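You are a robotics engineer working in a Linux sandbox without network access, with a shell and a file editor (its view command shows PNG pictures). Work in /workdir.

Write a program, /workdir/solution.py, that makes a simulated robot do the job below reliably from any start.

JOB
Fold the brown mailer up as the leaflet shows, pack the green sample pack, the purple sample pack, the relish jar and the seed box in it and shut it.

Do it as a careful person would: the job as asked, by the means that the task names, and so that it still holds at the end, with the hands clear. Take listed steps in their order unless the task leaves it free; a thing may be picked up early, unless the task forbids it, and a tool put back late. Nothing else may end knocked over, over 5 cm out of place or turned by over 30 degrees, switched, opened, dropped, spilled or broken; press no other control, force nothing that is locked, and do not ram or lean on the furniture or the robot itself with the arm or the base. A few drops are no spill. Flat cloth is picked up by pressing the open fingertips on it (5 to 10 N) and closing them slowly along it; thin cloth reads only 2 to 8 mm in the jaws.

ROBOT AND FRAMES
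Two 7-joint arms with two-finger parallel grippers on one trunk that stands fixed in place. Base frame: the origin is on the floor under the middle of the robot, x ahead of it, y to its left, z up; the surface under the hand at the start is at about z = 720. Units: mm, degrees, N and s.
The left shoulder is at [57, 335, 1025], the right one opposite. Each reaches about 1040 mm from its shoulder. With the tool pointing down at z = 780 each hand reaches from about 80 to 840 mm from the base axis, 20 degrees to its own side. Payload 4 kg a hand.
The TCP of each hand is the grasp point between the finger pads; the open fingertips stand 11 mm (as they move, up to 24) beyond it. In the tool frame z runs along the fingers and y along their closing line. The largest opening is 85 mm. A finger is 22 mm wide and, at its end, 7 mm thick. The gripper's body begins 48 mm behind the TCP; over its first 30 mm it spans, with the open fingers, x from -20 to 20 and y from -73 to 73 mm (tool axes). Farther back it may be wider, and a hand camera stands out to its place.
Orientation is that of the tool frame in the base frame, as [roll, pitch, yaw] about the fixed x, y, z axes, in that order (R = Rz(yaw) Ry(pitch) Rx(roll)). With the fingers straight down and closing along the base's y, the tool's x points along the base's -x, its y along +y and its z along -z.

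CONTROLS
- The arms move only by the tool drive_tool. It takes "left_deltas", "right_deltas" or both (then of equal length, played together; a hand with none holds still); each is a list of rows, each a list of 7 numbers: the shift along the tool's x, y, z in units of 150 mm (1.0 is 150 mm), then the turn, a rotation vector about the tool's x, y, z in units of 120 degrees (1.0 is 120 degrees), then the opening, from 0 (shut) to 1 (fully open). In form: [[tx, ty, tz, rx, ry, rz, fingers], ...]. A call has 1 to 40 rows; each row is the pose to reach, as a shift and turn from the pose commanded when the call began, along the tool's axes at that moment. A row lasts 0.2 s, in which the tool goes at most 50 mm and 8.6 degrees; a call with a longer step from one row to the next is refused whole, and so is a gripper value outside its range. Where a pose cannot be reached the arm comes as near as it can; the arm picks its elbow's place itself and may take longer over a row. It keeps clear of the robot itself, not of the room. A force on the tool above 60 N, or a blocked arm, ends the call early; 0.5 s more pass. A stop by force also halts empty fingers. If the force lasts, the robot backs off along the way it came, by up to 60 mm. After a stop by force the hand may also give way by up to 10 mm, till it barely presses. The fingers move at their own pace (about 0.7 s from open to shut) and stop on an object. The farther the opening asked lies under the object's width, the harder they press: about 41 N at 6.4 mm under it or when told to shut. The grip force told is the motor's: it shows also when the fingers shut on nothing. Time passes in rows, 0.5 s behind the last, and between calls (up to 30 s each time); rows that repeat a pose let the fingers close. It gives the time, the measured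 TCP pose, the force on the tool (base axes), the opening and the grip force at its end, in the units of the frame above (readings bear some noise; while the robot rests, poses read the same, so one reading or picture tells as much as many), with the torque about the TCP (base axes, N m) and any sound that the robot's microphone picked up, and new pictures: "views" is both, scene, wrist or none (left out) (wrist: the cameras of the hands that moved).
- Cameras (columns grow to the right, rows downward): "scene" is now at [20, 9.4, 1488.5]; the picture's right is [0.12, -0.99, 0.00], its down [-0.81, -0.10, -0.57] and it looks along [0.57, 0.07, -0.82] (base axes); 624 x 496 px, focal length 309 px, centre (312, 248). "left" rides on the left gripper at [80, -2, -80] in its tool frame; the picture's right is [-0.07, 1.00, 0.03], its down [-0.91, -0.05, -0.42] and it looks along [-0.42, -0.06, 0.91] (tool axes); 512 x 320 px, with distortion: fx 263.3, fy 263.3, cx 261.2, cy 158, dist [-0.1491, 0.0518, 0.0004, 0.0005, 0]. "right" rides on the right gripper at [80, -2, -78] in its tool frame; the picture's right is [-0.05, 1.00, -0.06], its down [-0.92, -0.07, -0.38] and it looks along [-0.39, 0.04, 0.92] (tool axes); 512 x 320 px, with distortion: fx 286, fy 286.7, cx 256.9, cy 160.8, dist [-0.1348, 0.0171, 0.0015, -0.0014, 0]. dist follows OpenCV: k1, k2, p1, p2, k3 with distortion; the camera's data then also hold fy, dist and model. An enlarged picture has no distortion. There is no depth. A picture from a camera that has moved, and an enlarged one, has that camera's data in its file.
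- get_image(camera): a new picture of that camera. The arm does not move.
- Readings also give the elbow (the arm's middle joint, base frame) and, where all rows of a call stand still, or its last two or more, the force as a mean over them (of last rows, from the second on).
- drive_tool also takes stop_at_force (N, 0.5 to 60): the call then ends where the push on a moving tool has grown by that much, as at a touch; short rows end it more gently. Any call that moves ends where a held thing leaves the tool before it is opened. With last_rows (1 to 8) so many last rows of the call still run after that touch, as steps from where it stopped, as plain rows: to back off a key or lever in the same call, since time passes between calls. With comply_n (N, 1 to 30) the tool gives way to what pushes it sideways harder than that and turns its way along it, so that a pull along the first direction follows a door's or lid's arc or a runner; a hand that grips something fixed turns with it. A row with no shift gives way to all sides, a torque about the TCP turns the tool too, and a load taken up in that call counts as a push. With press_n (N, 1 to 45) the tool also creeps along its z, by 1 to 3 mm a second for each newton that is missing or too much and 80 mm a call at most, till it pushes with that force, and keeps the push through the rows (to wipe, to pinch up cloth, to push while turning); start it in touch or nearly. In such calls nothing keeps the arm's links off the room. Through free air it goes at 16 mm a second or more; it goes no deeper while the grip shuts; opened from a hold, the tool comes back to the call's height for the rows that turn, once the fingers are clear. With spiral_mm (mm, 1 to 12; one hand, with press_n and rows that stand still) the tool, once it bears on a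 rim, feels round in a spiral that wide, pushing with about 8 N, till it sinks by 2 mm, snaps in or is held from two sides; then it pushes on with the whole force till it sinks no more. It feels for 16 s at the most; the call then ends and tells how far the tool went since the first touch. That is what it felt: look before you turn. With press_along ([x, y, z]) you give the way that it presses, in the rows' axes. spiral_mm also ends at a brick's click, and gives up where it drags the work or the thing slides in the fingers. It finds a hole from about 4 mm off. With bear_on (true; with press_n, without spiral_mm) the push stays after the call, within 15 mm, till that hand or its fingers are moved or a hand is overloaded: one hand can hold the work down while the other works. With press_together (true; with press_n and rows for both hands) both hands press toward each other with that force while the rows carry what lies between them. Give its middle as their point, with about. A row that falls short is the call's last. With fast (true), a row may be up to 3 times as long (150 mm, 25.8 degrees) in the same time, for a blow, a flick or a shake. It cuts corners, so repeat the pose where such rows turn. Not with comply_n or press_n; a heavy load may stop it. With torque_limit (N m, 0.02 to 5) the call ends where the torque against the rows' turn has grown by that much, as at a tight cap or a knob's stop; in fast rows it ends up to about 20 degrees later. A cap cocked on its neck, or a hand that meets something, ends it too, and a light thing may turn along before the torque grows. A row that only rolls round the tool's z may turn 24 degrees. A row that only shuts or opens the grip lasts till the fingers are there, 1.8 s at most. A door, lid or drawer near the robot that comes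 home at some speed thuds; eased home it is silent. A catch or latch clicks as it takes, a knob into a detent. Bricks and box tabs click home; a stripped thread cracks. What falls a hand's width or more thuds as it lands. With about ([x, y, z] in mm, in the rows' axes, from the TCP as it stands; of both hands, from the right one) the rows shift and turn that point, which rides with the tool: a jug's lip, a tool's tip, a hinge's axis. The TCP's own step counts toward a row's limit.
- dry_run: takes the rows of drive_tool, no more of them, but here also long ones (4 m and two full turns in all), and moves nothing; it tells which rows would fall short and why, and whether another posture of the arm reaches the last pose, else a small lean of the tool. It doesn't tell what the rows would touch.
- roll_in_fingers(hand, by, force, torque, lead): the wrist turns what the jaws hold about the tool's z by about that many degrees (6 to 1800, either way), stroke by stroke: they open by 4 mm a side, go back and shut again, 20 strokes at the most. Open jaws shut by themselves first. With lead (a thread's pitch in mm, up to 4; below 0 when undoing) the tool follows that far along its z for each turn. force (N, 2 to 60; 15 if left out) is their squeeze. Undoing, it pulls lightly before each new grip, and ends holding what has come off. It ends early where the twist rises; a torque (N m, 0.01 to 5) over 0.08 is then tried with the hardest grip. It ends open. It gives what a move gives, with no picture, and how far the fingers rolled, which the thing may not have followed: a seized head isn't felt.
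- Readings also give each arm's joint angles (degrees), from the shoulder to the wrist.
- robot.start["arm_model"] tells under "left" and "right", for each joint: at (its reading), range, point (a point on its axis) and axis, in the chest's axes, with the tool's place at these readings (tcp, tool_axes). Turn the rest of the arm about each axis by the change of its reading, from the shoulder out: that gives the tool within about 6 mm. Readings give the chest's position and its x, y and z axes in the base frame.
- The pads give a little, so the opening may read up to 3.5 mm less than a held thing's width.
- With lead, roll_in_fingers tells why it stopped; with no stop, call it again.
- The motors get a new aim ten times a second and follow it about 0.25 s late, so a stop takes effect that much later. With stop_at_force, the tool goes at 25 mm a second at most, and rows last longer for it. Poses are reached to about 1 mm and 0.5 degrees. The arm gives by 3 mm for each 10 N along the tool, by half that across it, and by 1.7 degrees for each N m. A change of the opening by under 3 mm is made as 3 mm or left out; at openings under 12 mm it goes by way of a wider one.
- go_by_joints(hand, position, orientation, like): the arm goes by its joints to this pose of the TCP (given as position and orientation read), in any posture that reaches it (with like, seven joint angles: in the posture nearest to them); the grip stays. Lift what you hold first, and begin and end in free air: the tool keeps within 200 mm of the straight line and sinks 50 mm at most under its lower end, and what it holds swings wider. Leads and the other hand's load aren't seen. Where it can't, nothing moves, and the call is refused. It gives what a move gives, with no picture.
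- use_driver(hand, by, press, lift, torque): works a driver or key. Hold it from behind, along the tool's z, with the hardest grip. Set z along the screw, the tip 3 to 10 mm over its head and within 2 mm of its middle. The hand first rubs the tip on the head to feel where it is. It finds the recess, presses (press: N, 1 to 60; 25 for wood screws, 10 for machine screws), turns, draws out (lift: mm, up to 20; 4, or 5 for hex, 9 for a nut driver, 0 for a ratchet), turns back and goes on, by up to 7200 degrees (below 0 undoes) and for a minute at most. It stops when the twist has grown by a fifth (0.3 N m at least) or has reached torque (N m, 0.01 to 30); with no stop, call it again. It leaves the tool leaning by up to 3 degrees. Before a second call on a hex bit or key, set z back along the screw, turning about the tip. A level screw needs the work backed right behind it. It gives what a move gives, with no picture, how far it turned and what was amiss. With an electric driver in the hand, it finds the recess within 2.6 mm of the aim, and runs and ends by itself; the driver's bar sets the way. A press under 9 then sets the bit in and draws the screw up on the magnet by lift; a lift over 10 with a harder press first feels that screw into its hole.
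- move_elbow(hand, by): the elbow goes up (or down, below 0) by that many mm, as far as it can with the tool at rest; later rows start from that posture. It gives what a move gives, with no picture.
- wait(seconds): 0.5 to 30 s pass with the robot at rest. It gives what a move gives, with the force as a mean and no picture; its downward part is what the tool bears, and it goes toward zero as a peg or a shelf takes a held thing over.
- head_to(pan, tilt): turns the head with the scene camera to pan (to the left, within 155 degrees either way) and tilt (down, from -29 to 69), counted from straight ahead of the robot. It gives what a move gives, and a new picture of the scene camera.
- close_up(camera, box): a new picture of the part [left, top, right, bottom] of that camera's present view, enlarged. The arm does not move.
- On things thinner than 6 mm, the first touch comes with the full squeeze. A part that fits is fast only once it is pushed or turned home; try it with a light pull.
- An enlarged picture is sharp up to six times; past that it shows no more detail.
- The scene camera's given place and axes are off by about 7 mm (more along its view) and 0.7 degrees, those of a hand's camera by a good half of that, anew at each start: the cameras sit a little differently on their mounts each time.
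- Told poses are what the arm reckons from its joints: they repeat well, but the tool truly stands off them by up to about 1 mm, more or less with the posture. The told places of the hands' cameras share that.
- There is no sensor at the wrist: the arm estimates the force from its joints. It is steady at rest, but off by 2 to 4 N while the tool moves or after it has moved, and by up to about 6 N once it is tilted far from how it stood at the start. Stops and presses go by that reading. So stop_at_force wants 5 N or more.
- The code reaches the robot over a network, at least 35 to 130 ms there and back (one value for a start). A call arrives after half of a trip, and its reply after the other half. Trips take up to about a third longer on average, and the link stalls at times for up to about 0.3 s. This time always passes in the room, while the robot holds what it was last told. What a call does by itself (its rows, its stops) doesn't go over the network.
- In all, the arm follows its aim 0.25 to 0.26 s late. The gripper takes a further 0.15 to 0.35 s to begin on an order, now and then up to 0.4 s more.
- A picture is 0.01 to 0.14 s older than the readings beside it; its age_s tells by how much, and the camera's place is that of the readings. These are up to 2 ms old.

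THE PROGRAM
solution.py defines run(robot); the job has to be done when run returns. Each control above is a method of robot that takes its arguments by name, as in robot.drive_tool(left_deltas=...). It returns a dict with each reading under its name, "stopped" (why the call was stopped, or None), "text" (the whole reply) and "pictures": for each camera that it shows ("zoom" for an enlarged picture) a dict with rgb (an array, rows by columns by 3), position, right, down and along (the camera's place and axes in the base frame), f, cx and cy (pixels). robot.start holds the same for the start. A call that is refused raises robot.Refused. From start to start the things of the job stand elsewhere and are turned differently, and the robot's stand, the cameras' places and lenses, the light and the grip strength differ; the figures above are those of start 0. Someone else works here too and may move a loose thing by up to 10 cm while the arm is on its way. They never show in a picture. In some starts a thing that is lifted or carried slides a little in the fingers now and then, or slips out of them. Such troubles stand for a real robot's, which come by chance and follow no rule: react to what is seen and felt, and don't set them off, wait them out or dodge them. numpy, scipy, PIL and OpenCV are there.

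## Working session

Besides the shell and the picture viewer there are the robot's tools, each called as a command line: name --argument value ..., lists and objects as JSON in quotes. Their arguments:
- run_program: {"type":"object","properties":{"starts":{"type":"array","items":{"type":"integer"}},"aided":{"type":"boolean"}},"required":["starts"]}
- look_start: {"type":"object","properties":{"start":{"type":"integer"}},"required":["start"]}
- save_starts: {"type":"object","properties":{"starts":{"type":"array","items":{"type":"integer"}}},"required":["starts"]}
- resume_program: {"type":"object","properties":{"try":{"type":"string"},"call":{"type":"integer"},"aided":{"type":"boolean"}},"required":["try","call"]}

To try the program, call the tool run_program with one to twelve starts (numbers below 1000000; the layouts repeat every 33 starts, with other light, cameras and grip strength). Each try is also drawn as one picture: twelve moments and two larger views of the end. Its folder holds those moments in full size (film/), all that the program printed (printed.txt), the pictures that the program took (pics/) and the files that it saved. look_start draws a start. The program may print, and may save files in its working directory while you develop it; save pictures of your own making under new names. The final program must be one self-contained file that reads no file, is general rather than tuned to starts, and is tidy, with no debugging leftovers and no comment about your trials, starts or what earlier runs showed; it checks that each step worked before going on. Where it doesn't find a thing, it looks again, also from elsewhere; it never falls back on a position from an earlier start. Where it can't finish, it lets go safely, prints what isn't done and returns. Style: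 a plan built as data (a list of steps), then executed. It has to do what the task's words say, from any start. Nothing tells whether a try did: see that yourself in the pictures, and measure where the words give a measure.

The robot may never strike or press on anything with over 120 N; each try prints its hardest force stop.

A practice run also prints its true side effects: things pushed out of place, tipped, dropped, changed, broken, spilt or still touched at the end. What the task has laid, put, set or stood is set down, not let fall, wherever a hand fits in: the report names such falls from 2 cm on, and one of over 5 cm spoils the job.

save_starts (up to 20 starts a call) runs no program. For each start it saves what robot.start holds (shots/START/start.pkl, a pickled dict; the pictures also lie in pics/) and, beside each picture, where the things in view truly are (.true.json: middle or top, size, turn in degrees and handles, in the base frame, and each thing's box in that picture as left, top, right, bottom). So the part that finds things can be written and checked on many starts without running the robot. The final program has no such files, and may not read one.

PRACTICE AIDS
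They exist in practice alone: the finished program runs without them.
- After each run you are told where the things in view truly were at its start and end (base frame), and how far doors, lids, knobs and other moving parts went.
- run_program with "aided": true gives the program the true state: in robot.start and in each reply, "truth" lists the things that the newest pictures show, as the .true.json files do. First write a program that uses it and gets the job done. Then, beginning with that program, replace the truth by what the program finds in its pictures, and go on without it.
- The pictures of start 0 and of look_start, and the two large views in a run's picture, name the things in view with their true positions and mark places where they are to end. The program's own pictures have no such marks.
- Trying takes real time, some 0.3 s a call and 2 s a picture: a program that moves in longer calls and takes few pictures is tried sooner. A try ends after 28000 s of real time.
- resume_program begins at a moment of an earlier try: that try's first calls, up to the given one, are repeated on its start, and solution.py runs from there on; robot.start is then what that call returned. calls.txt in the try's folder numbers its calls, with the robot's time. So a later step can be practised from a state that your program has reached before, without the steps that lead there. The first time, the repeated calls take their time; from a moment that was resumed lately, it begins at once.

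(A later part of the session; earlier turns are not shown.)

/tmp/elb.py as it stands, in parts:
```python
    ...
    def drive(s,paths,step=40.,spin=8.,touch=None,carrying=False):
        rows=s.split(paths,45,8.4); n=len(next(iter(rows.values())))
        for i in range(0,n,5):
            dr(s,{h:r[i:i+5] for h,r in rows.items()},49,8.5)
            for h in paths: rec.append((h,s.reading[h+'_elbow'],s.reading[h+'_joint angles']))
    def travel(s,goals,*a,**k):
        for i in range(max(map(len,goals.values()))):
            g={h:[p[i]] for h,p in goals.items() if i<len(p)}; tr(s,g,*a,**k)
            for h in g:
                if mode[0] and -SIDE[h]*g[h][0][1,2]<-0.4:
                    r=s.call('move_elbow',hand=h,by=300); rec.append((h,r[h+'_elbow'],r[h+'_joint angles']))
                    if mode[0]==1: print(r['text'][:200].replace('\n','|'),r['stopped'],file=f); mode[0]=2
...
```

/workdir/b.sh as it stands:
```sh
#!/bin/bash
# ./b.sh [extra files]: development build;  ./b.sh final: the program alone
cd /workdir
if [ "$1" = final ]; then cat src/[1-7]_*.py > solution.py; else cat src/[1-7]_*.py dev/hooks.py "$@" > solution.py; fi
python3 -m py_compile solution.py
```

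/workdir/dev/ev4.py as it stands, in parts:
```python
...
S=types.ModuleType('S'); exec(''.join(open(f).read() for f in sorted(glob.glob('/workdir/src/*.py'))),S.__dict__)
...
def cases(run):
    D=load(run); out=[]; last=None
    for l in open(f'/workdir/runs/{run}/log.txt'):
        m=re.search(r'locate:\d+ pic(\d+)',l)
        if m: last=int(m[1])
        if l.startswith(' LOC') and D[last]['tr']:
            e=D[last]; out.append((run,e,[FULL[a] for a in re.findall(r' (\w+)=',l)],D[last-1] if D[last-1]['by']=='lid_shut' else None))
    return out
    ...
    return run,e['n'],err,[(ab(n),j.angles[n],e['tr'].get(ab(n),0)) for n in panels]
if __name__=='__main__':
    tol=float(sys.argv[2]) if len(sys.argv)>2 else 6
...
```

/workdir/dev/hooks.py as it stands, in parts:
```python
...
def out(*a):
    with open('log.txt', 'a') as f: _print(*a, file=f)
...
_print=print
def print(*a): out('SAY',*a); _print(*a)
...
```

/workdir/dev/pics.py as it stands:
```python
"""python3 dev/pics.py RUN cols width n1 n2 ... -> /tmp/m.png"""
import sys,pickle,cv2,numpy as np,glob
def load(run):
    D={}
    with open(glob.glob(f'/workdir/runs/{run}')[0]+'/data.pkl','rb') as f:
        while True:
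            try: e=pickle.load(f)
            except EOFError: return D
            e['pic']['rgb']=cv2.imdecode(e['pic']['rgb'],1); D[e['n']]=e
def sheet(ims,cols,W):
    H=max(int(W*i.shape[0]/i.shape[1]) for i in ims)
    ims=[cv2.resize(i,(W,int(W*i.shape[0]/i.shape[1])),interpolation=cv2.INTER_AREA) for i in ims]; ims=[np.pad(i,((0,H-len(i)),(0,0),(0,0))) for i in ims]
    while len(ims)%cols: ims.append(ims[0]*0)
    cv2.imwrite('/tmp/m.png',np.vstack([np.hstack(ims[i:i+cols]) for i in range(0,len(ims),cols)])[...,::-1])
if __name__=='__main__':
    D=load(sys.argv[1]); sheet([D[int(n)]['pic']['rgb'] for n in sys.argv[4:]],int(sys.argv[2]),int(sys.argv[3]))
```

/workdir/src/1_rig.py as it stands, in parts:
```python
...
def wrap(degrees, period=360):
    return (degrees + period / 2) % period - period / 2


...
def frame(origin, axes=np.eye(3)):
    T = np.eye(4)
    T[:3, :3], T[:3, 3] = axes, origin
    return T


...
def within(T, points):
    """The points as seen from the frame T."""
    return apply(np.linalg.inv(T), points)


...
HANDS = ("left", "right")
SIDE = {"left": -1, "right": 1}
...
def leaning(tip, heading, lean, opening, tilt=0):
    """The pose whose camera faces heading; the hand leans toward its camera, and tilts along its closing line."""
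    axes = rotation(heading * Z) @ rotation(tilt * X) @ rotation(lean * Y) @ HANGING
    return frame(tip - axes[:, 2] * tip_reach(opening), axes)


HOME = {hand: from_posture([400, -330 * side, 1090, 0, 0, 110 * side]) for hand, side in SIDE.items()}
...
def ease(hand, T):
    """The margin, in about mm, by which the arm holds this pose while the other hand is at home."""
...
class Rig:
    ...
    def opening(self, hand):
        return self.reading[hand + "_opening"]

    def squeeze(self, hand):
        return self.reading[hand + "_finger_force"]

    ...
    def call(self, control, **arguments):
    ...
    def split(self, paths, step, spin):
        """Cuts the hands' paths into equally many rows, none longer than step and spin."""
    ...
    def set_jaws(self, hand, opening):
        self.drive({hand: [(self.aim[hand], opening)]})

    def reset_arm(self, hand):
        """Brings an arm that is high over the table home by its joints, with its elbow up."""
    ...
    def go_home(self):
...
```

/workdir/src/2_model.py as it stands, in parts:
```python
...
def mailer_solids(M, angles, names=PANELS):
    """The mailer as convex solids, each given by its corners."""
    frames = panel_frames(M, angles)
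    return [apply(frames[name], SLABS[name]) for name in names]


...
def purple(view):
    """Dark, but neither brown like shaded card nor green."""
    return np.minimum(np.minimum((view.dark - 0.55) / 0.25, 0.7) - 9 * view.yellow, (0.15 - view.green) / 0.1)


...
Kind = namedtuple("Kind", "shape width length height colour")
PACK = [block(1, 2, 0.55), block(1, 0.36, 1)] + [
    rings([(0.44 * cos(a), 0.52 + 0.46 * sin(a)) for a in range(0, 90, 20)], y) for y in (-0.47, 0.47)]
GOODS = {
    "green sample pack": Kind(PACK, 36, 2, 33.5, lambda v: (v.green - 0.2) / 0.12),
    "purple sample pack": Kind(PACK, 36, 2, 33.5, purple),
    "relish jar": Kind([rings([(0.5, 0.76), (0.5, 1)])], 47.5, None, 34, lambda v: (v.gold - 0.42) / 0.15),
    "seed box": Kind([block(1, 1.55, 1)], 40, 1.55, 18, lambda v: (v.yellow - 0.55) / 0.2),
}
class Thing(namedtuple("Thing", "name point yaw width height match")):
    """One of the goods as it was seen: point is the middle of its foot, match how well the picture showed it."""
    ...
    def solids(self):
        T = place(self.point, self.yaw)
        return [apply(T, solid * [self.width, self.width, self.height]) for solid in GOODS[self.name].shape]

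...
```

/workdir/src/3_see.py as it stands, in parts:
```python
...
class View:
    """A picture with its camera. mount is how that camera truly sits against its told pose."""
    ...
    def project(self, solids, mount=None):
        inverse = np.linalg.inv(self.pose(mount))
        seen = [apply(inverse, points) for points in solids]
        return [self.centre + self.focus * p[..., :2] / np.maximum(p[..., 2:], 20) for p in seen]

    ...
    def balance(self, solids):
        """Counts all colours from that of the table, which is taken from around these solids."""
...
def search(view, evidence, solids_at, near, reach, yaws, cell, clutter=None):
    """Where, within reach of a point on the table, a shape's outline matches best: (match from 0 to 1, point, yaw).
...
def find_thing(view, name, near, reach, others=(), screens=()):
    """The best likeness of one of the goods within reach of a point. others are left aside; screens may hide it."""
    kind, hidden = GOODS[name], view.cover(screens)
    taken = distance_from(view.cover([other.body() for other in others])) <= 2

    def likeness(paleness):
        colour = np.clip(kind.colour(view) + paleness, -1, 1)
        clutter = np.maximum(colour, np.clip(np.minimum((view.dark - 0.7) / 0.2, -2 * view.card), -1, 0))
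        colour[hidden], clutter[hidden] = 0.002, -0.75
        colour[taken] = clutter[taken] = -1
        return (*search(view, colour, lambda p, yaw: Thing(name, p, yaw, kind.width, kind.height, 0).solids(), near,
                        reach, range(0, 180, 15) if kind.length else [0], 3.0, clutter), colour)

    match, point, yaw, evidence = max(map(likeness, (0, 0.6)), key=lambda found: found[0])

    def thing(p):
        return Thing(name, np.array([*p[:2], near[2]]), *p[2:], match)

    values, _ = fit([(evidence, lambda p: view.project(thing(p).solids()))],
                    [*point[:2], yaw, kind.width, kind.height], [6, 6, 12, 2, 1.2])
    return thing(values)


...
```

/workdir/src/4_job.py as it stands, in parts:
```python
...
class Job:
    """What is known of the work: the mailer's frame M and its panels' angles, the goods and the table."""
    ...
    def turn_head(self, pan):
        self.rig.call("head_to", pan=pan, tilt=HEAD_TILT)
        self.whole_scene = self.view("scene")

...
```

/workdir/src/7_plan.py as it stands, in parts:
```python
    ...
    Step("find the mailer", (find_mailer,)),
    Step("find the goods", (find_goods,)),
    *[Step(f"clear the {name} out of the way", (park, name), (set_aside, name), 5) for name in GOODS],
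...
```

run_program --starts '[19,5]' --aided true

```text
start 19: the program ran to its end; ended at 813 s after 767 calls; force stops 0; side effects: green pack broken; purple pack broken; picture: runs/047_start19/film.png
truly, at the start (base frame, mm): brown mailer middle [643.0, -26.0, 718.0], turned 61.0 degrees; sample pack middle [597.0, -409.0, 734.0], turned -5.0 degrees; brown mailer inside top [640.0, -24.0, 720.0], turned 61.0 degrees; sample pack middle [619.0, 294.0, 734.0], turned 75.0 degrees; relish jar middle [900.0, 223.0, 733.0], turned 147.0 degrees; seed box middle [784.0, -176.0, 725.0], turned -68.0 degrees; brown mailer tuck flap middle [426.0, 96.0, 718.0], turned to -0.0 degrees (shut 90.0, open 0.0); brown mailer left inner wall middle [550.0, -193.0, 718.0], turned to 0.0 degrees (shut 90.0, open 0.0); brown mailer lid middle [496.0, 57.0, 718.0], turned to -0.0 degrees (shut 90.0, open 0.0); brown mailer right lid wing middle [548.0, 152.0, 718.0], turned to 0.0 degrees (shut 90.0, open 0.0); brown mailer left wall top middle [565.0, -165.0, 718.0], turned to 0.0 degrees (shut 90.0, open 0.0); brown mailer left outer wall middle [581.0, -137.0, 718.0], turned to -0.0 degrees (shut 90.0, open 0.0); brown mailer left back ear middle [511.0, -89.0, 718.0], turned to 0.0 degrees (shut 90.0, open 0.0); brown mailer left lid wing middle [442.0, -37.0, 718.0], turned to 0.0 degrees (shut 90.0, open 0.0); brown mailer back wall middle [569.0, 16.0, 718.0], turned to -0.0 degrees (shut 90.0, open 0.0); brown mailer right back ear middle [629.0, 120.0, 718.0], turned to 0.0 degrees (shut 90.0, open 0.0)
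truly, at the end (base frame, mm): brown mailer middle [643.0, -26.0, 718.0], turned 61.0 degrees; sample pack middle [580.0, -415.0, 734.0], turned -9.0 degrees; brown mailer inside top [640.0, -24.0, 720.0], turned 61.0 degrees; sample pack middle [620.0, 316.0, 734.0], turned 71.0 degrees; relish jar middle [900.0, 223.0, 733.0], turned 147.0 degrees; seed box middle [784.0, -176.0, 725.0], turned -68.0 degrees; brown mailer left inner wall middle [550.0, -193.0, 718.0], turned to 0.0 degrees (shut 90.0, open 0.0); keeper bar middle [474.0, 524.0, 721.0], turned -18.0 degrees; brown mailer right lid wing middle [548.0, 152.0, 718.0], turned to 0.0 degrees (shut 90.0, open 0.0); brown mailer left wall top middle [565.0, -165.0, 718.0], turned to 0.0 degrees (shut 90.0, open 0.0); brown mailer tuck flap middle [426.0, 96.0, 718.0], turned to -0.0 degrees (shut 90.0, open 0.0)
truly, parts that move: brown mailer tuck flap turns from 90 (shut) to 0 (open) degrees: -0 at the start, -0 to -0 on the way, -0 at the end; brown mailer left inner wall turns from 90 (shut) to 0 (open) degrees: 0 at the start, 0 to 0 on the way, 0 at the end; brown mailer lid turns from 90 (shut) to 0 (open) degrees: -0 at the start, -0 to -0 on the way, -0 at the end; brown mailer right lid wing turns from 90 (shut) to 0 (open) degrees: 0 at the start, 0 to 0 on the way, 0 at the end; brown mailer left wall top turns from 90 (shut) to 0 (open) degrees: 0 at the start, 0 to 0 on the way, 0 at the end; brown mailer left outer wall turns from 90 (shut) to 0 (open) degrees: -0 at the start, -0 to -0 on the way, -0 at the end; brown mailer left back ear turns from 90 (shut) to 0 (open) degrees: 0 at the start, 0 to 0 on the way, 0 at the end; brown mailer left lid wing turns from 90 (shut) to 0 (open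) degrees: 0 at the start, 0 to 0 on the way, 0 at the end
[35.0, 70.0, 35.0] 33.7/5 33.3/6 33.7/5 33.3/6 33.7/6 33.3/6 33.7/6 33.3/6 33.3/7 33.3/7 33.7/6 30.4/4 29.7/8LOST! 30.0/5 28.7/32LOST! 35.6/0! 27.1/9 34.3/0! 25.1/35LOST! 37.0/0! 34.0/0! 34.3/0! 33.3/0! 34.3/0! 35.3/0! 35.3/0! 33.3/0! 33.7/0! 34.0/0! 35.3/0! 34.0/0! 34.0/0!
[35.0, 70.0, 35.0] 33.7/4 30.4/5 30.4/5 30.4/5 30.4/7 30.4/5 30.4/5 30.4/6 30.4/6! 30.4/4 30.0/7 30.0/8LOST! 28.1/5 37.0/0! 27.1/14 27.7/5 34.6/0! 26.1/8 35.6/0! 34.0/0! 37.0/0! 34.6/0! 35.3/0! 35.3/0! 26.4/6 34.6/0! 36.0/0! 26.4/5 35.3/0! 26.4/6 26.4/5 34.3/0!

start 5: the program crashed; ended at 136 s after 112 calls; force stops 0; side effects: spray tipped; purple pack on the floor; spray on the floor; spray was pushed out of place; purple pack was dropped, not set down; spray was dropped, not set down; picture: runs/047_start5/film.png
truly, at the start (base frame, mm): brown mailer middle [664.0, 113.0, 716.0], turned 115.0 degrees; sample pack middle [411.0, -166.0, 731.0], turned 42.0 degrees; brown mailer inside top [661.0, 112.0, 717.0], turned 115.0 degrees; sample pack middle [476.0, 320.0, 731.0], turned 131.0 degrees; relish jar middle [661.0, 426.0, 733.0], turned 81.0 degrees; seed box middle [544.0, -177.0, 723.0], turned -3.0 degrees; brown mailer left lid wing middle [557.0, -58.0, 716.0], turned to 0.0 degrees (shut 90.0, open 0.0); brown mailer left back ear middle [640.0, -31.0, 716.0], turned to 0.0 degrees (shut 90.0, open 0.0); brown mailer tuck flap middle [439.0, 6.0, 716.0], turned to -0.0 degrees (shut 90.0, open 0.0); brown mailer lid middle [511.0, 41.0, 716.0], turned to -0.0 degrees (shut 90.0, open 0.0); brown mailer back wall middle [587.0, 77.0, 716.0], turned to -0.0 degrees (shut 90.0, open 0.0); brown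 mailer left wall top middle [733.0, -31.0, 716.0], turned to 0.0 degrees (shut 90.0, open 0.0); brown mailer left outer wall middle [719.0, -2.0, 716.0], turned to -0.0 degrees (shut 90.0, open 0.0); brown mailer left inner wall middle [747.0, -60.0, 716.0], turned to 0.0 degrees (shut 90.0, open 0.0); brown mailer right back ear middle [537.0, 185.0, 716.0], turned to 0.0 degrees (shut 90.0, open 0.0); brown mailer right inner wall middle [582.0, 286.0, 716.0], turned to 0.0 degrees (shut 90.0, open 0.0)
truly, at the end (base frame, mm): 
truly, parts that move: brown mailer left lid wing turns from 90 (shut) to 0 (open) degrees: 0 at the start, 0 to 0 on the way, 0 at the end; brown mailer left back ear turns from 90 (shut) to 0 (open) degrees: 0 at the start, 0 to 0 on the way, 0 at the end; brown mailer tuck flap turns from 90 (shut) to 0 (open) degrees: -0 at the start, -0 to -0 on the way, -0 at the end; brown mailer lid turns from 90 (shut) to 0 (open) degrees: -0 at the start, -0 to -0 on the way, -0 at the end; brown mailer back wall turns from 90 (shut) to 0 (open) degrees: -0 at the start, -0 to -0 on the way, -0 at the end; brown mailer left wall top turns from 90 (shut) to 0 (open) degrees: 0 at the start, 0 to 0 on the way, 0 at the end; brown mailer left outer wall turns from 90 (shut) to 0 (open) degrees: -0 at the start, -0 to -0 on the way, -0 at the end; brown mailer left inner wall turns from 90 (shut) to 0 (open) degrees: 0 at the start, 0 to 0 on the way, 0 at the end
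Traceback (most recent call last):
  File "solution.py", line 1651, in run
    rig.call('get_image',camera=hand); t=true()
                                         ~~~~^^
  File "solution.py", line 1632, in true
    def true(): return min([t for t in rig.reading['truth'] if t['name']==name],key=lambda t:SIDE[hand]*t['centre'][1])
                       ~~~^^^^^^^^^^^^^^^^^^^^^^^^^^^^^^^^^^^^^^^^^^^^^^^^^^^^^^^^^^^^^^^^^^^^^^^^^^^^^^^^^^^^^^^^^^^^^
ValueError: min() iterable argument is empty
```

```bash
cd /workdir && f(){ sed -E 's/ +/ /g; s/.*#([0-9]+) \[([0-9]+)\] (...)[^ ]* .\[[^]]* ([^ ]+) ?\] F/\1 \3 z\4 /; s/stopped.*left the.*/LOST/' | cut -c1-120; }; tail -14 runs/047_start5/log.txt | f; python3 - <<'EOF'
import re
for run in ('047_start19','047_start5'):
  L=open(f'/workdir/runs/{run}/log.txt').read().split('\n'); T={int(l.split()[0]):float(l.split()[1]) for l in open(f'/workdir/runs/{run}/calls.txt') if l[0].isdigit()}
  for h in 'lr':
    s=[];cur=[]
    for l in L:
        m=re.search(r'#(\d+) .* (\w+):\d+ '+h+r'\[.* o(\S+)',l)
        if not m: continue
        if m[2]=='close_gently': cur.append(m[3]+f'({T[int(m[1])]-T[int(m[1])-1]:.1f})')
        elif cur: s.append(' '.join(cur[::2])+' >'+m[3]); cur=[]
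    print(h,*(s[9:13] if h=='l' and '19' in run else s[:3] if h=='r' else s[-4:]),sep='\n  ')
EOF
```

```text
 #99 [120] run:1651 
100 run z15. [0 2 -1] o51.9/0 heard: thud
101 clo z12.6 [0 2 -1] o33.9/0 
102 clo z13.4 [0 2 -1] o40.8/0 
103 clo z12.4 [0 2 -1] o30.9/0 
104 clo z13.1 [0 2 -1] o38.7/0 
105 clo z12.2 [0 2 -1] o28.8/0 
106 clo z12.9 [0 2 -1] o36.9/0 
107 clo z12.1 [0 2 -1] o26.7/0 
108 clo z12.6 [0 2 -1] o33.9/0 
109 run z38.4 [1 1 0] o33.9/0 
110 run z12.7 [1 0 1] o33.9/0 
111 run z15.1 [1 0 1] o51.9/0 
 #112 [136] run:1651 
l
  33.3/7(1.2) >33.3/7
  34.0/3(1.1) 33.7/6(0.9) >33.7/6
  35.3/0(1.1) 33.3/0(2.5) 33.3/0(1.5) 30.7/2(1.1) 30.4/4(1.1) >30.4/5
  36.0/0(1.2) 32.7/0(1.1) 31.4/1(1.1) 29.7/8(1.0) >28.4/0
r
  34.3/1(1.2) 33.7/4(1.4) >33.7/4
  35.6/1(1.1) 33.7/0(2.0) 40.3/0(1.1) 38.9/0(1.2) >30.4/5
  34.0/0(1.2) 32.0/0(1.2) 30.4/5(1.1) >30.4/4
l
  33.9/0(1.1) 32.1/0(1.0) 29.1/0(1.1) 27.3/0(1.1) >35.1/0
  37.2/0(1.2) 35.1/0(1.1) 33.3/0(1.1) 30.0/0(1.1) 27.9/0(1.1) >34.8/0
  33.9/0(1.1) 32.1/0(1.2) 30.0/0(1.2) 26.7/0(1.2) >34.8/0
  33.9/0(1.1) 30.9/0(1.1) 28.8/0(1.1) 26.7/0(1.3) >33.9/0
r
```

```bash
cd /workdir && f(){ sed -E 's/ +/ /g; s/.*#([0-9]+) \[([0-9]+)\] (...)[^ ]* .\[[^]]* ([^ ]+) ?\] F/\1 \2 \3 z\4 /; s/stopped.*left the.*/LOST/' | cut -c1-120; }; n=$(grep -n -E "LOST|left the|heard|t[1-9][0-9]* *$" runs/047_start5/log.txt | head -1 | cut -d: -f1); sed -n "$((n-5)),$((n+8))p" runs/047_start5/log.txt | f; grep -o "sam\[[^ ]*" runs/047_start5/log.txt | tail -8 | tr '\n' ' '; python3 - <<'EOF'
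import re,glob
print()
for d in sorted(glob.glob('/workdir/runs/04[3-7]_*')):
    T={int(l.split()[0]):float(l.split()[1]) for l in open(d+'/calls.txt') if l[0].isdigit()}; o=[]; last=None
    for l in open(d+'/log.txt'):
        m=re.search(r'#(\d+) .* (\w+):(\d+) .\[.* o(\S+)',l)
        if not m: continue
        if (m[2]=='close_gently' or m[2]+m[3]=='pick1307') and T[int(m[1])]-T[int(m[1])-1]>1.85: o.append(f'{last}>{m[4]}')
        last=m[4]
    if o: print(d[-11:],*o[:12])
EOF
```

```text
82 102 clo z12.9 [1 2 -1] o34.8/0 
83 103 run z38.6 [1 1 -1] o34.8/0 
84 104 run z12.6 [1 1 0] o34.8/0 
85 106 run z15. [1 1 0] o51.9/0 
 #86 [106] run:1651 
87 108 run z15. [2 1 0] o51.9/0 sam[198,640,731]y172t0 heard: thud, thud
88 109 clo z12.6 [2 1 0] o33.9/0 
89 110 clo z13.5 [2 1 0] o42.0/0 
90 111 clo z12.5 [2 1 0] o32.1/0 
91 112 clo z13.3 [1 1 0] o39.9/0 
92 114 clo z12.3 [1 1 0] o30.0/0 
93 115 clo z12.9 [2 1 0] o36.9/0 
94 116 clo z12.1 [1 1 0] o26.7/0 
95 117 clo z12.7 [2 1 0] o34.8/0 
sam[360,477,731]y124t0 sam[335,528,731]y129t0 sam[334,530,731]y130t0 sam[333,531,731]y130t0 sam[294,581,731]y148t0 sam[294,582,731]y148t0 sam[248,620,731]y160t0 sam[198,640,731]y172t0 
043_start19 56.8/0>38.9/0 34.6/0>33.7/5
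/043_start5 36.3/1>35.1/7
/043_start9 33.2/0>31.2/2
/046_start5 38.1/0>34.5/7 36.3/0>32.7/27 36.0/0>31.5/1 35.1/0>31.5/4 35.1/0>31.5/7
047_start19 43.2/0>33.3/0 43.6/0>33.7/0 39.3/0>30.4/2 38.9/0>28.7/1 37.3/0>32.3/2
```

```bash
cd /workdir && cat > dev/x_pack.py <<'EOF'

def run(robot):
    job=Job(robot); _J.append(job); rig=job.rig; R=np.random.default_rng(int(robot.start['left_position'][0]*10))
    rig.drive({hand: [frame((*T[:2, 3], HOME[hand][2, 3]), T[:3, :3])] for hand, T in rig.aim.items()})
    for hand in HANDS: rig.reset_arm(hand)
    for hand in HANDS:
        job.turn_head(0)
        def true(): return min([t for t in rig.reading['truth'] if t['name']=='sample pack'],key=lambda t:SIDE[hand]*t['centre'][1])
        t=true(); W=t['size'][1]/2; job.M[2,3]=t['foot_top_z'][0]; e=np.zeros(4); F=[]
        def P(z,back=0,h=None): return leaning(np.array([*(t['centre'][:2]+e[:2]),job.table+z]),(head if h is None else h)+e[2],18,W)@frame(-back*Z)
        head=max((t['yaw']+90,t['yaw']-90),key=lambda h:ease(hand,P(22,0,h)))
        try:
          rig.travel({hand:[P(22,75)]},60)
          for k in range(45):
            e=R.uniform(-1,1,4)*(2.5,2.5,3,0.8); z=13; head+=wrap(t['yaw']+90-head,180); lost=''
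            rig.drive({hand:[(P(z,35),W+16),P(z)]},step=20)
            rig.set_jaws(hand,W-3.7+e[3]); a=rig.opening(hand),round(rig.squeeze(hand))
            try: rig.drive({hand:[P(z+25),P(z+25,0,head+16),P(z+25),P(z+4),P(z)]},step=12,carrying=True)
            except Trouble: lost='LOST'
            b=rig.opening(hand),round(rig.squeeze(hand)); F.append(a[1])
            rig.set_jaws(hand,W+16); rig.drive({hand:[P(z,35)]})
            rig.call('get_image',camera=hand); o=t; t=true()
            if lost or not 3<a[1]<16 or b[1]<3:
                _print('  ',k,e,a,b,lost,'moved',round(math.dist(o['centre'],t['centre'])))
                if sum(not 3<f<16 for f in F)>2: break
          rig.drive({hand:[P(22,75)]})
        except Trouble as x: _print(x)
        _print(t['size'],''.join('0123456789abcdef!'[min(f,16)] for f in F)); rig.go_home()
EOF
./b.sh dev/x_pack.py
```

```text
(no output)
```

run_program --starts '[19,5,1]' --aided true

```text
start 19: the program ran to its end; ended at 331 s after 277 calls; force stops 0; side effects: green pack broken; purple pack broken; sample pack was let fall 3 cm into its place; picture: runs/048_start19/film.png
truly, at the start (base frame, mm): brown mailer middle [643.0, -26.0, 718.0], turned 61.0 degrees; sample pack middle [597.0, -409.0, 734.0], turned -5.0 degrees; brown mailer inside top [640.0, -24.0, 720.0], turned 61.0 degrees; sample pack middle [619.0, 294.0, 734.0], turned 75.0 degrees; relish jar middle [900.0, 223.0, 733.0], turned 147.0 degrees; seed box middle [784.0, -176.0, 725.0], turned -68.0 degrees; brown mailer tuck flap middle [426.0, 96.0, 718.0], turned to -0.0 degrees (shut 90.0, open 0.0); brown mailer left inner wall middle [550.0, -193.0, 718.0], turned to 0.0 degrees (shut 90.0, open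 0.0); brown mailer lid middle [496.0, 57.0, 718.0], turned to -0.0 degrees (shut 90.0, open 0.0); brown mailer right lid wing middle [548.0, 152.0, 718.0], turned to 0.0 degrees (shut 90.0, open 0.0); brown mailer left wall top middle [565.0, -165.0, 718.0], turned to 0.0 degrees (shut 90.0, open 0.0); brown mailer left outer wall middle [581.0, -137.0, 718.0], turned to -0.0 degrees (shut 90.0, open 0.0); brown mailer left back ear middle [511.0, -89.0, 718.0], turned to 0.0 degrees (shut 90.0, open 0.0); brown mailer left lid wing middle [442.0, -37.0, 718.0], turned to 0.0 degrees (shut 90.0, open 0.0); brown mailer back wall middle [569.0, 16.0, 718.0], turned to -0.0 degrees (shut 90.0, open 0.0); brown mailer right back ear middle [629.0, 120.0, 718.0], turned to 0.0 degrees (shut 90.0, open 0.0)
truly, at the end (base frame, mm): brown mailer middle [643.0, -26.0, 718.0], turned 61.0 degrees; sample pack middle [588.0, -410.0, 734.0], turned -5.0 degrees; brown mailer inside top [640.0, -24.0, 720.0], turned 61.0 degrees; sample pack middle [623.0, 303.0, 734.0], turned 64.0 degrees; relish jar middle [900.0, 223.0, 733.0], turned 147.0 degrees; seed box middle [784.0, -176.0, 725.0], turned -68.0 degrees; keeper bar middle [474.0, 524.0, 721.0], turned -18.0 degrees; brown mailer left inner wall middle [550.0, -193.0, 718.0], turned to 0.0 degrees (shut 90.0, open 0.0); brown mailer right lid wing middle [548.0, 152.0, 718.0], turned to 0.0 degrees (shut 90.0, open 0.0); brown mailer left wall top middle [565.0, -165.0, 718.0], turned to 0.0 degrees (shut 90.0, open 0.0); brown mailer tuck flap middle [426.0, 96.0, 718.0], turned to -0.0 degrees (shut 90.0, open 0.0)
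truly, parts that move: brown mailer tuck flap turns from 90 (shut) to 0 (open) degrees: -0 at the start, -0 to -0 on the way, -0 at the end; brown mailer left inner wall turns from 90 (shut) to 0 (open) degrees: 0 at the start, 0 to 0 on the way, 0 at the end; brown mailer lid turns from 90 (shut) to 0 (open) degrees: -0 at the start, -0 to -0 on the way, -0 at the end; brown mailer right lid wing turns from 90 (shut) to 0 (open) degrees: 0 at the start, 0 to 0 on the way, 0 at the end; brown mailer left wall top turns from 90 (shut) to 0 (open) degrees: 0 at the start, 0 to 0 on the way, 0 at the end; brown mailer left outer wall turns from 90 (shut) to 0 (open) degrees: -0 at the start, -0 to -0 on the way, -0 at the end; brown mailer left back ear turns from 90 (shut) to 0 (open) degrees: 0 at the start, 0 to 0 on the way, 0 at the end; brown mailer left lid wing turns from 90 (shut) to 0 (open) degrees: 0 at the start, 0 to 0 on the way, 0 at the end
   33 [ 0.3  0.1 -0.7  0.1] (32.7, 9) (31.4, 0) LOST moved 0
   34 [-0.8  2.2 -1.4  0.6] (32.3, 0) (32.3, 0)  moved 1
   35 [1.  2.2 0.9 0.2] (31.4, 0) (31.4, 0)  moved 3
   36 [-2.1 -1.4 -2.5 -0.1] (31.4, 0) (31.4, 0)  moved 2
[35.0, 70.0, 35.0] 678967b676767799b65a6a7d75db986569000
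   3 [-2.2 -1.2  0.2  0.6] (31.7, 0) (31.7, 0)  moved 2
   4 [-1.5  1.3  0.6  0.1] (31.7, 0) (31.7, 0)  moved 2
   5 [-1.9 -0.5 -1.2 -0.6] (30.7, 1) (30.7, 1)  moved 2
[35.0, 70.0, 35.0] a99001

start 5: the program ran to its end; ended at 686 s after 555 calls; force stops 0; side effects: none; picture: runs/048_start5/film.png
truly, at the start (base frame, mm): brown mailer middle [664.0, 113.0, 716.0], turned 115.0 degrees; sample pack middle [411.0, -166.0, 731.0], turned 42.0 degrees; brown mailer inside top [661.0, 112.0, 717.0], turned 115.0 degrees; sample pack middle [476.0, 320.0, 731.0], turned 131.0 degrees; relish jar middle [661.0, 426.0, 733.0], turned 81.0 degrees; seed box middle [544.0, -177.0, 723.0], turned -3.0 degrees; brown mailer left lid wing middle [557.0, -58.0, 716.0], turned to 0.0 degrees (shut 90.0, open 0.0); brown mailer left back ear middle [640.0, -31.0, 716.0], turned to 0.0 degrees (shut 90.0, open 0.0); brown mailer tuck flap middle [439.0, 6.0, 716.0], turned to -0.0 degrees (shut 90.0, open 0.0); brown mailer lid middle [511.0, 41.0, 716.0], turned to -0.0 degrees (shut 90.0, open 0.0); brown mailer back wall middle [587.0, 77.0, 716.0], turned to -0.0 degrees (shut 90.0, open 0.0); brown mailer left wall top middle [733.0, -31.0, 716.0], turned to 0.0 degrees (shut 90.0, open 0.0); brown mailer left outer wall middle [719.0, -2.0, 716.0], turned to -0.0 degrees (shut 90.0, open 0.0); brown mailer left inner wall middle [747.0, -60.0, 716.0], turned to 0.0 degrees (shut 90.0, open 0.0); brown mailer right back ear middle [537.0, 185.0, 716.0], turned to 0.0 degrees (shut 90.0, open 0.0); brown mailer right inner wall middle [582.0, 286.0, 716.0], turned to 0.0 degrees (shut 90.0, open 0.0)
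truly, at the end (base frame, mm): brown mailer middle [664.0, 113.0, 716.0], turned 115.0 degrees; sample pack middle [413.0, -164.0, 731.0], turned 30.0 degrees; brown mailer inside top [661.0, 112.0, 717.0], turned 115.0 degrees; sample pack middle [485.0, 321.0, 731.0], turned 135.0 degrees; relish jar middle [661.0, 426.0, 733.0], turned 81.0 degrees; seed box middle [544.0, -177.0, 723.0], turned -3.0 degrees; spray bottle middle [307.0, 499.0, 849.0], turned -2.0 degrees; brown mailer right inner wall middle [582.0, 286.0, 716.0], turned to 0.0 degrees (shut 90.0, open 0.0); brown mailer right back ear middle [537.0, 185.0, 716.0], turned to 0.0 degrees (shut 90.0, open 0.0); brown mailer right lid wing middle [464.0, 138.0, 716.0], turned to 0.0 degrees (shut 90.0, open 0.0); brown mailer right wall top middle [596.0, 258.0, 716.0], turned to 0.0 degrees (shut 90.0, open 0.0); brown mailer right outer wall middle [610.0, 229.0, 716.0], turned to -0.0 degrees (shut 90.0, open 0.0)
truly, parts that move: brown mailer left lid wing turns from 90 (shut) to 0 (open) degrees: 0 at the start, 0 to 0 on the way, 0 at the end; brown mailer left back ear turns from 90 (shut) to 0 (open) degrees: 0 at the start, 0 to 0 on the way, 0 at the end; brown mailer tuck flap turns from 90 (shut) to 0 (open) degrees: -0 at the start, -0 to -0 on the way, -0 at the end; brown mailer lid turns from 90 (shut) to 0 (open) degrees: -0 at the start, -0 to -0 on the way, -0 at the end; brown mailer back wall turns from 90 (shut) to 0 (open) degrees: -0 at the start, -0 to -0 on the way, -0 at the end; brown mailer left wall top turns from 90 (shut) to 0 (open) degrees: 0 at the start, 0 to 0 on the way, 0 at the end; brown mailer left outer wall turns from 90 (shut) to 0 (open) degrees: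 -0 at the start, -0 to -0 on the way, -0 at the end; brown mailer left inner wall turns from 90 (shut) to 0 (open) degrees: 0 at the start, 0 to 0 on the way, 0 at the end
[36.0, 73.0, 33.0] a97c8a889799acb9b98d989a8b8c6988b9b8a58b98898
[36.0, 73.0, 33.0] a9c9976abca8ccb8a8abccbbcacb5cc69998d88b88887

start 1: the program ran to its end; ended at 705 s after 556 calls; force stops 0; side effects: none; picture: runs/048_start1/film.png
truly, at the start (base frame, mm): brown mailer middle [629.0, -22.0, 713.0], turned 69.0 degrees; sample pack middle [577.0, 424.0, 729.0], turned -66.0 degrees; brown mailer inside top [625.0, -21.0, 715.0], turned 69.0 degrees; sample pack middle [472.0, -258.0, 729.0], turned 12.0 degrees; relish jar middle [720.0, 327.0, 729.0], turned 43.0 degrees; seed box middle [849.0, -246.0, 720.0], turned 132.0 degrees; brown mailer left inner wall middle [559.0, -201.0, 713.0], turned to 0.0 degrees (shut 90.0, open 0.0); brown mailer left wall top middle [571.0, -171.0, 713.0], turned to 0.0 degrees (shut 90.0, open 0.0); brown mailer left back ear middle [507.0, -103.0, 713.0], turned to 0.0 degrees (shut 90.0, open 0.0); brown mailer left outer wall middle [582.0, -141.0, 713.0], turned to -0.0 degrees (shut 90.0, open 0.0); brown mailer left lid wing middle [431.0, -61.0, 713.0], turned to 0.0 degrees (shut 90.0, open 0.0); brown mailer left front ear middle [664.0, -164.0, 713.0], turned to -0.0 degrees (shut 90.0, open 0.0); brown mailer right lid wing middle [509.0, 141.0, 713.0], turned to 0.0 degrees (shut 90.0, open 0.0); brown mailer back wall middle [549.0, 9.0, 713.0], turned to -0.0 degrees (shut 90.0, open 0.0); brown mailer right back ear middle [594.0, 120.0, 713.0], turned to 0.0 degrees (shut 90.0, open 0.0); brown mailer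 lid middle [471.0, 39.0, 713.0], turned to -0.0 degrees (shut 90.0, open 0.0)
truly, at the end (base frame, mm): brown mailer middle [629.0, -22.0, 713.0], turned 69.0 degrees; sample pack middle [573.0, 432.0, 729.0], turned -64.0 degrees; brown mailer inside top [625.0, -21.0, 715.0], turned 69.0 degrees; sample pack middle [480.0, -267.0, 729.0], turned 11.0 degrees; relish jar middle [720.0, 327.0, 729.0], turned 43.0 degrees; seed box middle [849.0, -246.0, 720.0], turned 132.0 degrees; spray bottle middle [524.0, 598.0, 847.0], turned 10.0 degrees; brown mailer left inner wall middle [559.0, -201.0, 713.0], turned to 0.0 degrees (shut 90.0, open 0.0); brown mailer right lid wing middle [509.0, 141.0, 713.0], turned to 0.0 degrees (shut 90.0, open 0.0); brown mailer left wall top middle [571.0, -171.0, 713.0], turned to 0.0 degrees (shut 90.0, open 0.0)
truly, parts that move: brown mailer left inner wall turns from 90 (shut) to 0 (open) degrees: 0 at the start, 0 to 0 on the way, 0 at the end; brown mailer left wall top turns from 90 (shut) to 0 (open) degrees: 0 at the start, 0 to 0 on the way, 0 at the end; brown mailer left back ear turns from 90 (shut) to 0 (open) degrees: 0 at the start, 0 to 0 on the way, 0 at the end; brown mailer left outer wall turns from 90 (shut) to 0 (open) degrees: -0 at the start, -0 to -0 on the way, -0 at the end; brown mailer left lid wing turns from 90 (shut) to 0 (open) degrees: 0 at the start, 0 to 0 on the way, 0 at the end; brown mailer left front ear turns from 90 (shut) to 0 (open) degrees: -0 at the start, -0 to -0 on the way, -0 at the end; brown mailer right lid wing turns from 90 (shut) to 0 (open) degrees: 0 at the start, 0 to 0 on the way, 0 at the end; brown mailer back wall turns from 90 (shut) to 0 (open) degrees: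 -0 at the start, -0 to -0 on the way, -0 at the end
   23 [ 1.2 -1.7  2.1  0.7] (33.3, 6) (30.4, 0) LOST moved 6
[34.0, 68.0, 35.0] 79a59977778c87998a9c69868a967699c97cca9a97789
[34.0, 68.0, 35.0] d98a779bb89caa968887c7698687aa8779aa9b69a6886
```

```bash
cd /workdir
python3 - <<'EOF'
import sys,glob,re; sys.path.insert(0,'dev')
from pics import load
import numpy as np
for d in sorted(glob.glob('runs/04[13]_*')):
    D=load(d[5:]); S={tuple(t['size']) for e in D.values() for t in e['truth'] or [] if t['name']=='sample pack'}; W=list(S)[0][1]/2; T=open(d+'/log.txt').read()
    print(d[7:].replace('start',''),len(S),W,list(S)[0][2],*[c[0]+cam[1]+':'+','.join(f'{float(w)-W:.1f}' for w,m in re.findall(f'SEE {c} {cam} .*? w([\\d.]+) m([\\d.]+)',T)[:3] if float(m)>.5) for cam in('[s]','[lr]') for c in('gree','purp')])
EOF
```

```text
1_134 1 34.5 35.0 gs:-0.5,-0.5,-0.5 ps:0.5,-0.3,0.6 gl:-0.6,0.3 pl:1.1,1.8
1_17 1 34.5 33.0 gs:-1.1,-0.6,-1.1 ps:0.5,-0.3,-0.8 gl:-1.2,-0.5 pl:3.1,2.4,2.8
1_23 1 34.0 34.0 gs:-0.5,-1.0,-0.6 ps:1.7,-0.2,0.0 gl:-1.6,-0.5 pl:3.5,3.0,2.6
1_26 1 37.5 31.0 gs:-1.8,-0.7,0.2 ps:-0.9,0.1,-0.5 gl:-1.6,-0.5 pl:-0.2,-1.1
1_27 1 38.0 33.0 gs:-2.0,-0.3 ps:-0.8,-1.0,-0.7 gl: pl:0.2
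1_3 1 35.5 32.0 gs:-0.8,-1.5,-0.6 ps:0.4,-0.3,-0.3 gl:-1.0,-0.6 pl:1.0
1_68 1 34.5 35.0 gs:-1.0,-0.4,-0.7 ps:1.0,-0.1,1.5 gl:-0.9,0.0 pl:0.3,2.5
1_9 1 34.0 35.0 gs:0.4,0.7,0.0 ps:1.3,1.6 gl:-1.0 pl:
3_1 1 34.0 35.0 gs:0.6,-0.7 ps:1.1,0.5 gl: pl:1.7
3_19 1 35.0 35.0 gs:-0.6,-0.8,-0.7 ps:0.8,1.2,0.6 gl:-0.5 pl:3.5,1.5
3_24 1 34.5 36.0 gs:1.1,1.0,-0.5 ps:2.2,2.2,1.7 gl:-0.3,0.2 pl:1.4
3_26 1 37.5 31.0 gs:-1.7,-0.7,0.3 ps:-0.9,0.0,-0.5 gl:-1.7,-0.7 pl:-0.3,-1.1
3_27 1 38.0 33.0 gs:-2.0,-0.4,-0.3 ps:-0.8,-1.0,-0.7 gl:-0.4 pl:0.0,0.5
3_4 1 38.5 34.0 gs:-0.6,-0.2,-0.1 ps:-0.4,0.5,-0.1 gl:-0.7 pl:0.6
3_5 1 36.5 33.0 gs:-1.8,-1.0,-0.7 ps:1.5,0.9,-0.1 gl:0.2,-0.8 pl:0.3,0.8,0.1
3_6 1 37.5 31.0 gs:-1.7,-1.2,-1.0 ps:-0.6,0.1,-0.3 gl:-0.5,-0.6,-0.3 pl:-1.1
3_8 1 35.5 31.0 gs:-1.1,-0.4,-1.0 ps:0.0,0.0,0.4 gl:-0.8,-0.7 pl:0.5,0.1
3_9 1 34.0 35.0 gs:0.4,0.7,0.1 ps:1.3,1.3,2.9 gl:-0.7,0.5,0.4 pl:2.8
```

```bash
cd /workdir && cat > dev/ev6.py <<'EOF'
"""width errors of the packs in the logged pictures; with 'show' an overlay of some"""
from ev4 import *
import cv2
from pics import sheet
def pcases(run):
    D=load(run); out=[]; last=None; seen=set()
    for l in open(f'/workdir/runs/{run}/log.txt'):
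        m=re.search(r' pic(\d+)',l)
        if m: last=int(m[1])
        m=re.match(r' SEE (gree|purp) (.) \[ *(\S+) +(\S+) *\].* m([\d.]+)',l)
        if m and float(m[5])>.5 and (last,m[1]) not in seen and D[last]['truth']:
            seen.add((last,m[1])); p=(float(m[3]),float(m[4])); e=D[last]
            t=min([t for t in e['truth'] if t['name']=='sample pack'],key=lambda t:np.hypot(*np.subtract(t['centre'][:2],p)))
            if np.abs(S.within(e['M'],t['centre'])[:2]).max()>95: out.append((run,e,[n for n in S.GOODS if n.startswith(m[1])][0],t))
    return out
def pone(c,show=False):
    run,e,name,t=c; cv2.setNumThreads(1); p=np.array([*t['centre'][:2],e['M'][2,3]]); true=S.Thing(name,p,t['yaw'],t['size'][1]/2,t['size'][2],1)
    v=S.View(e['pic'],e['cam'],e['mounts'][e['cam']]).balance(S.mailer_solids(e['M'],e['angles'])+true.solids())
    f=S.find_thing(v,name,p+(3,-2,0),(30,30))
    if show:
        P=np.vstack(v.project(true.solids())); c0=P.mean(0); r=np.ptp(P,axis=0).max()*.62; k=260/(2*r); A=np.array([[k,0,130-k*c0[0]],[0,k,130-k*c0[1]]])
        ims=[cv2.warpAffine(i,A,(260,260),flags=cv2.INTER_CUBIC) for i in (np.clip(e['pic']['rgb']*1.5,0,255).astype('u1'),np.dstack([(np.clip(S.GOODS[name].colour(v),-1,1)*110+127).astype('u1')]*3))]
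        for th,col in((true,(0,255,0)),(f,(255,0,0))):
            for q in v.project(th.solids()): cv2.polylines(ims[1],[cv2.convexHull((q@A[:,:2].T+A[:,2]).astype('i4'))],True,col,1)
        return np.vstack(ims)
    return run,name[0]+('h' if e['cam']!='scene' else 'w' if e['by']=='find_goods' or e['step']=='find the goods' else 's'),f.width-true.width,np.linalg.norm(f.point-p),S.wrap(f.yaw-t['yaw'],180),e['n']
if __name__=='__main__':
    C=[c for d in sorted(glob.glob('/workdir/runs/'+sys.argv[1])) for c in pcases(d.split('/')[-1])]
    if len(sys.argv)>2:
        sheet([pone([c for c in C if c[0].endswith(a[:-1]) and c[2][0]==a[-1] and c[1]['cam']!='scene'][-1],True) for a in sys.argv[2:]],len(sys.argv)-2,260)
    else:
        R=Pool(2).map(pone,C,1)
        for k in ('gw','gs','gh','pw','ps','ph'):
            A=np.array([r[2:5] for r in R if r[1]==k]); print(k,len(A),f'w {A[:,0].mean():.2f}±{A[:,0].std():.2f} [{A[:,0].min():.1f},{A[:,0].max():.1f}] pos {A[:,1].mean():.1f} max {A[:,1].max():.1f} yaw {A[:,2].std():.1f}')
EOF
python3 dev/ev6.py '04[13]_*'; python3 dev/ev6.py '04[13]_*' t17p t19p t68p t26g
```

```text
gw 18 w -0.68±0.85 [-1.9,1.0] pos 1.8 max 3.3 yaw 1.6
gs 54 w -0.57±0.62 [-1.7,1.0] pos 1.3 max 3.2 yaw 0.4
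gh 32 w -0.61±0.55 [-1.7,0.4] pos 1.2 max 2.8 yaw 0.5
pw 18 w 0.36±0.95 [-1.0,2.1] pos 1.6 max 4.1 yaw 1.5
ps 59 w 0.01±0.86 [-1.6,2.6] pos 2.2 max 4.6 yaw 0.7
ph 34 w 1.31±1.33 [-1.1,3.6] pos 2.1 max 5.1 yaw 0.8
```

View /tmp/m.png

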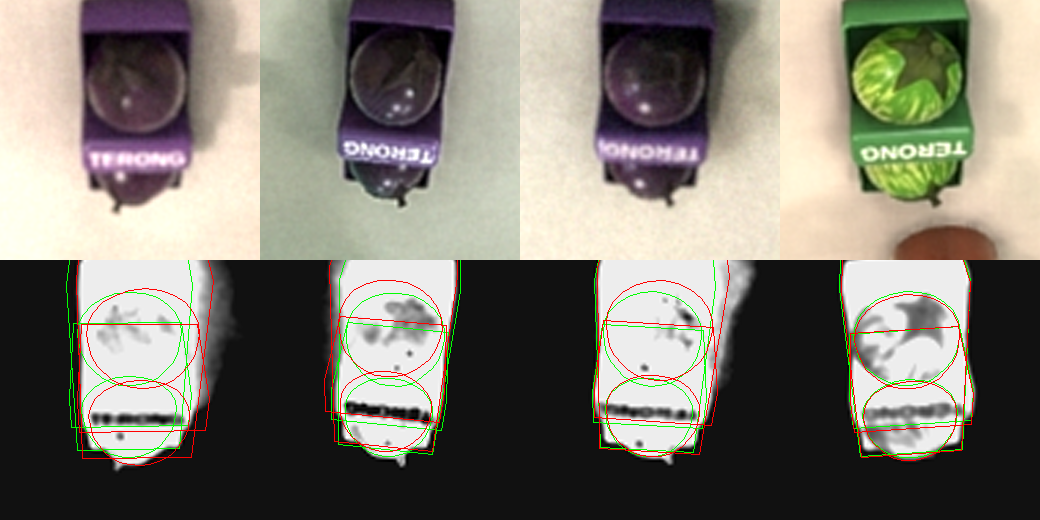

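```bash
cd /workdir && cp src/2_model.py /tmp/2.py && cp src/3_see.py /tmp/3.py && t(){ cp /tmp/2.py src/2_model.py; cp /tmp/3.py src/3_see.py; sed -i "s/(view.dark - 0.55) \/ 0.25, 0.7) - 9 \* view.yellow/$1/; s/PACK = \[block(1, 2, 0.55), block(1, 0.36, 1)\]/PACK = [block(1, 2, $2), np.vstack([block(1, 0.36, $3), block(0.85, 0.36, 1)])]/" src/2_model.py; sed -i "s/\[6, 6, 12, 2, 1.2\]/[6, 6, 12, $4]/" src/3_see.py; echo "$@"; python3 dev/ev6.py '04[13]_*' | cut -d' ' -f1,4,5,7,9 | tr '\n' '|'; echo; }; t "(view.dark - 0.8) \/ 0.2, 0.7) - 12 * view.yellow" 0.55 0.9 "2, 1.2"; t "(view.dark - 0.8) \/ 0.2, 0.7) - 12 * view.yellow" 0.55 0.9 "3, 2.5";  t "(view.dark - 0.9) \/ 0.2, 0.9) - 12 * view.yellow" 0.5 0.88 "3, 2.5"
```

```text
(view.dark - 0.8) \/ 0.2, 0.7) - 12 * view.yellow 0.55 0.9 2, 1.2
gw -0.64±0.83 [-1.8,1.1] 1.7 3.1|gs -0.49±0.63 [-1.6,1.0] 1.3 3.0|gh -0.50±0.58 [-1.6,0.6] 1.2 2.8|pw -0.34±0.95 [-1.7,1.6] 1.5 4.1|ps -0.62±0.62 [-2.1,1.0] 1.6 3.8|ph 0.23±0.79 [-1.6,2.4] 1.2 2.9|
(view.dark - 0.8) \/ 0.2, 0.7) - 12 * view.yellow 0.55 0.9 3, 2.5
gw -0.86±0.78 [-1.8,1.1] 1.8 3.1|gs -0.48±0.66 [-1.9,1.2] 1.3 2.9|gh -0.56±0.57 [-1.7,0.4] 1.2 2.7|pw -0.46±0.88 [-1.6,1.7] 1.5 4.3|ps -0.65±0.63 [-2.3,0.9] 1.6 3.7|ph 0.35±0.96 [-1.9,3.1] 1.1 3.0|
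(view.dark - 0.9) \/ 0.2, 0.9) - 12 * view.yellow 0.5 0.88 3, 2.5
gw -0.73±0.75 [-1.6,1.0] 1.6 3.2|gs -0.35±0.57 [-1.7,1.0] 1.1 2.8|gh -0.38±0.52 [-1.5,0.6] 1.1 2.6|pw -0.67±0.81 [-1.9,0.9] 1.5 3.7|ps -0.62±0.59 [-2.6,0.6] 1.4 3.1|ph 0.12±0.80 [-2.2,2.3] 1.0 2.5|
```

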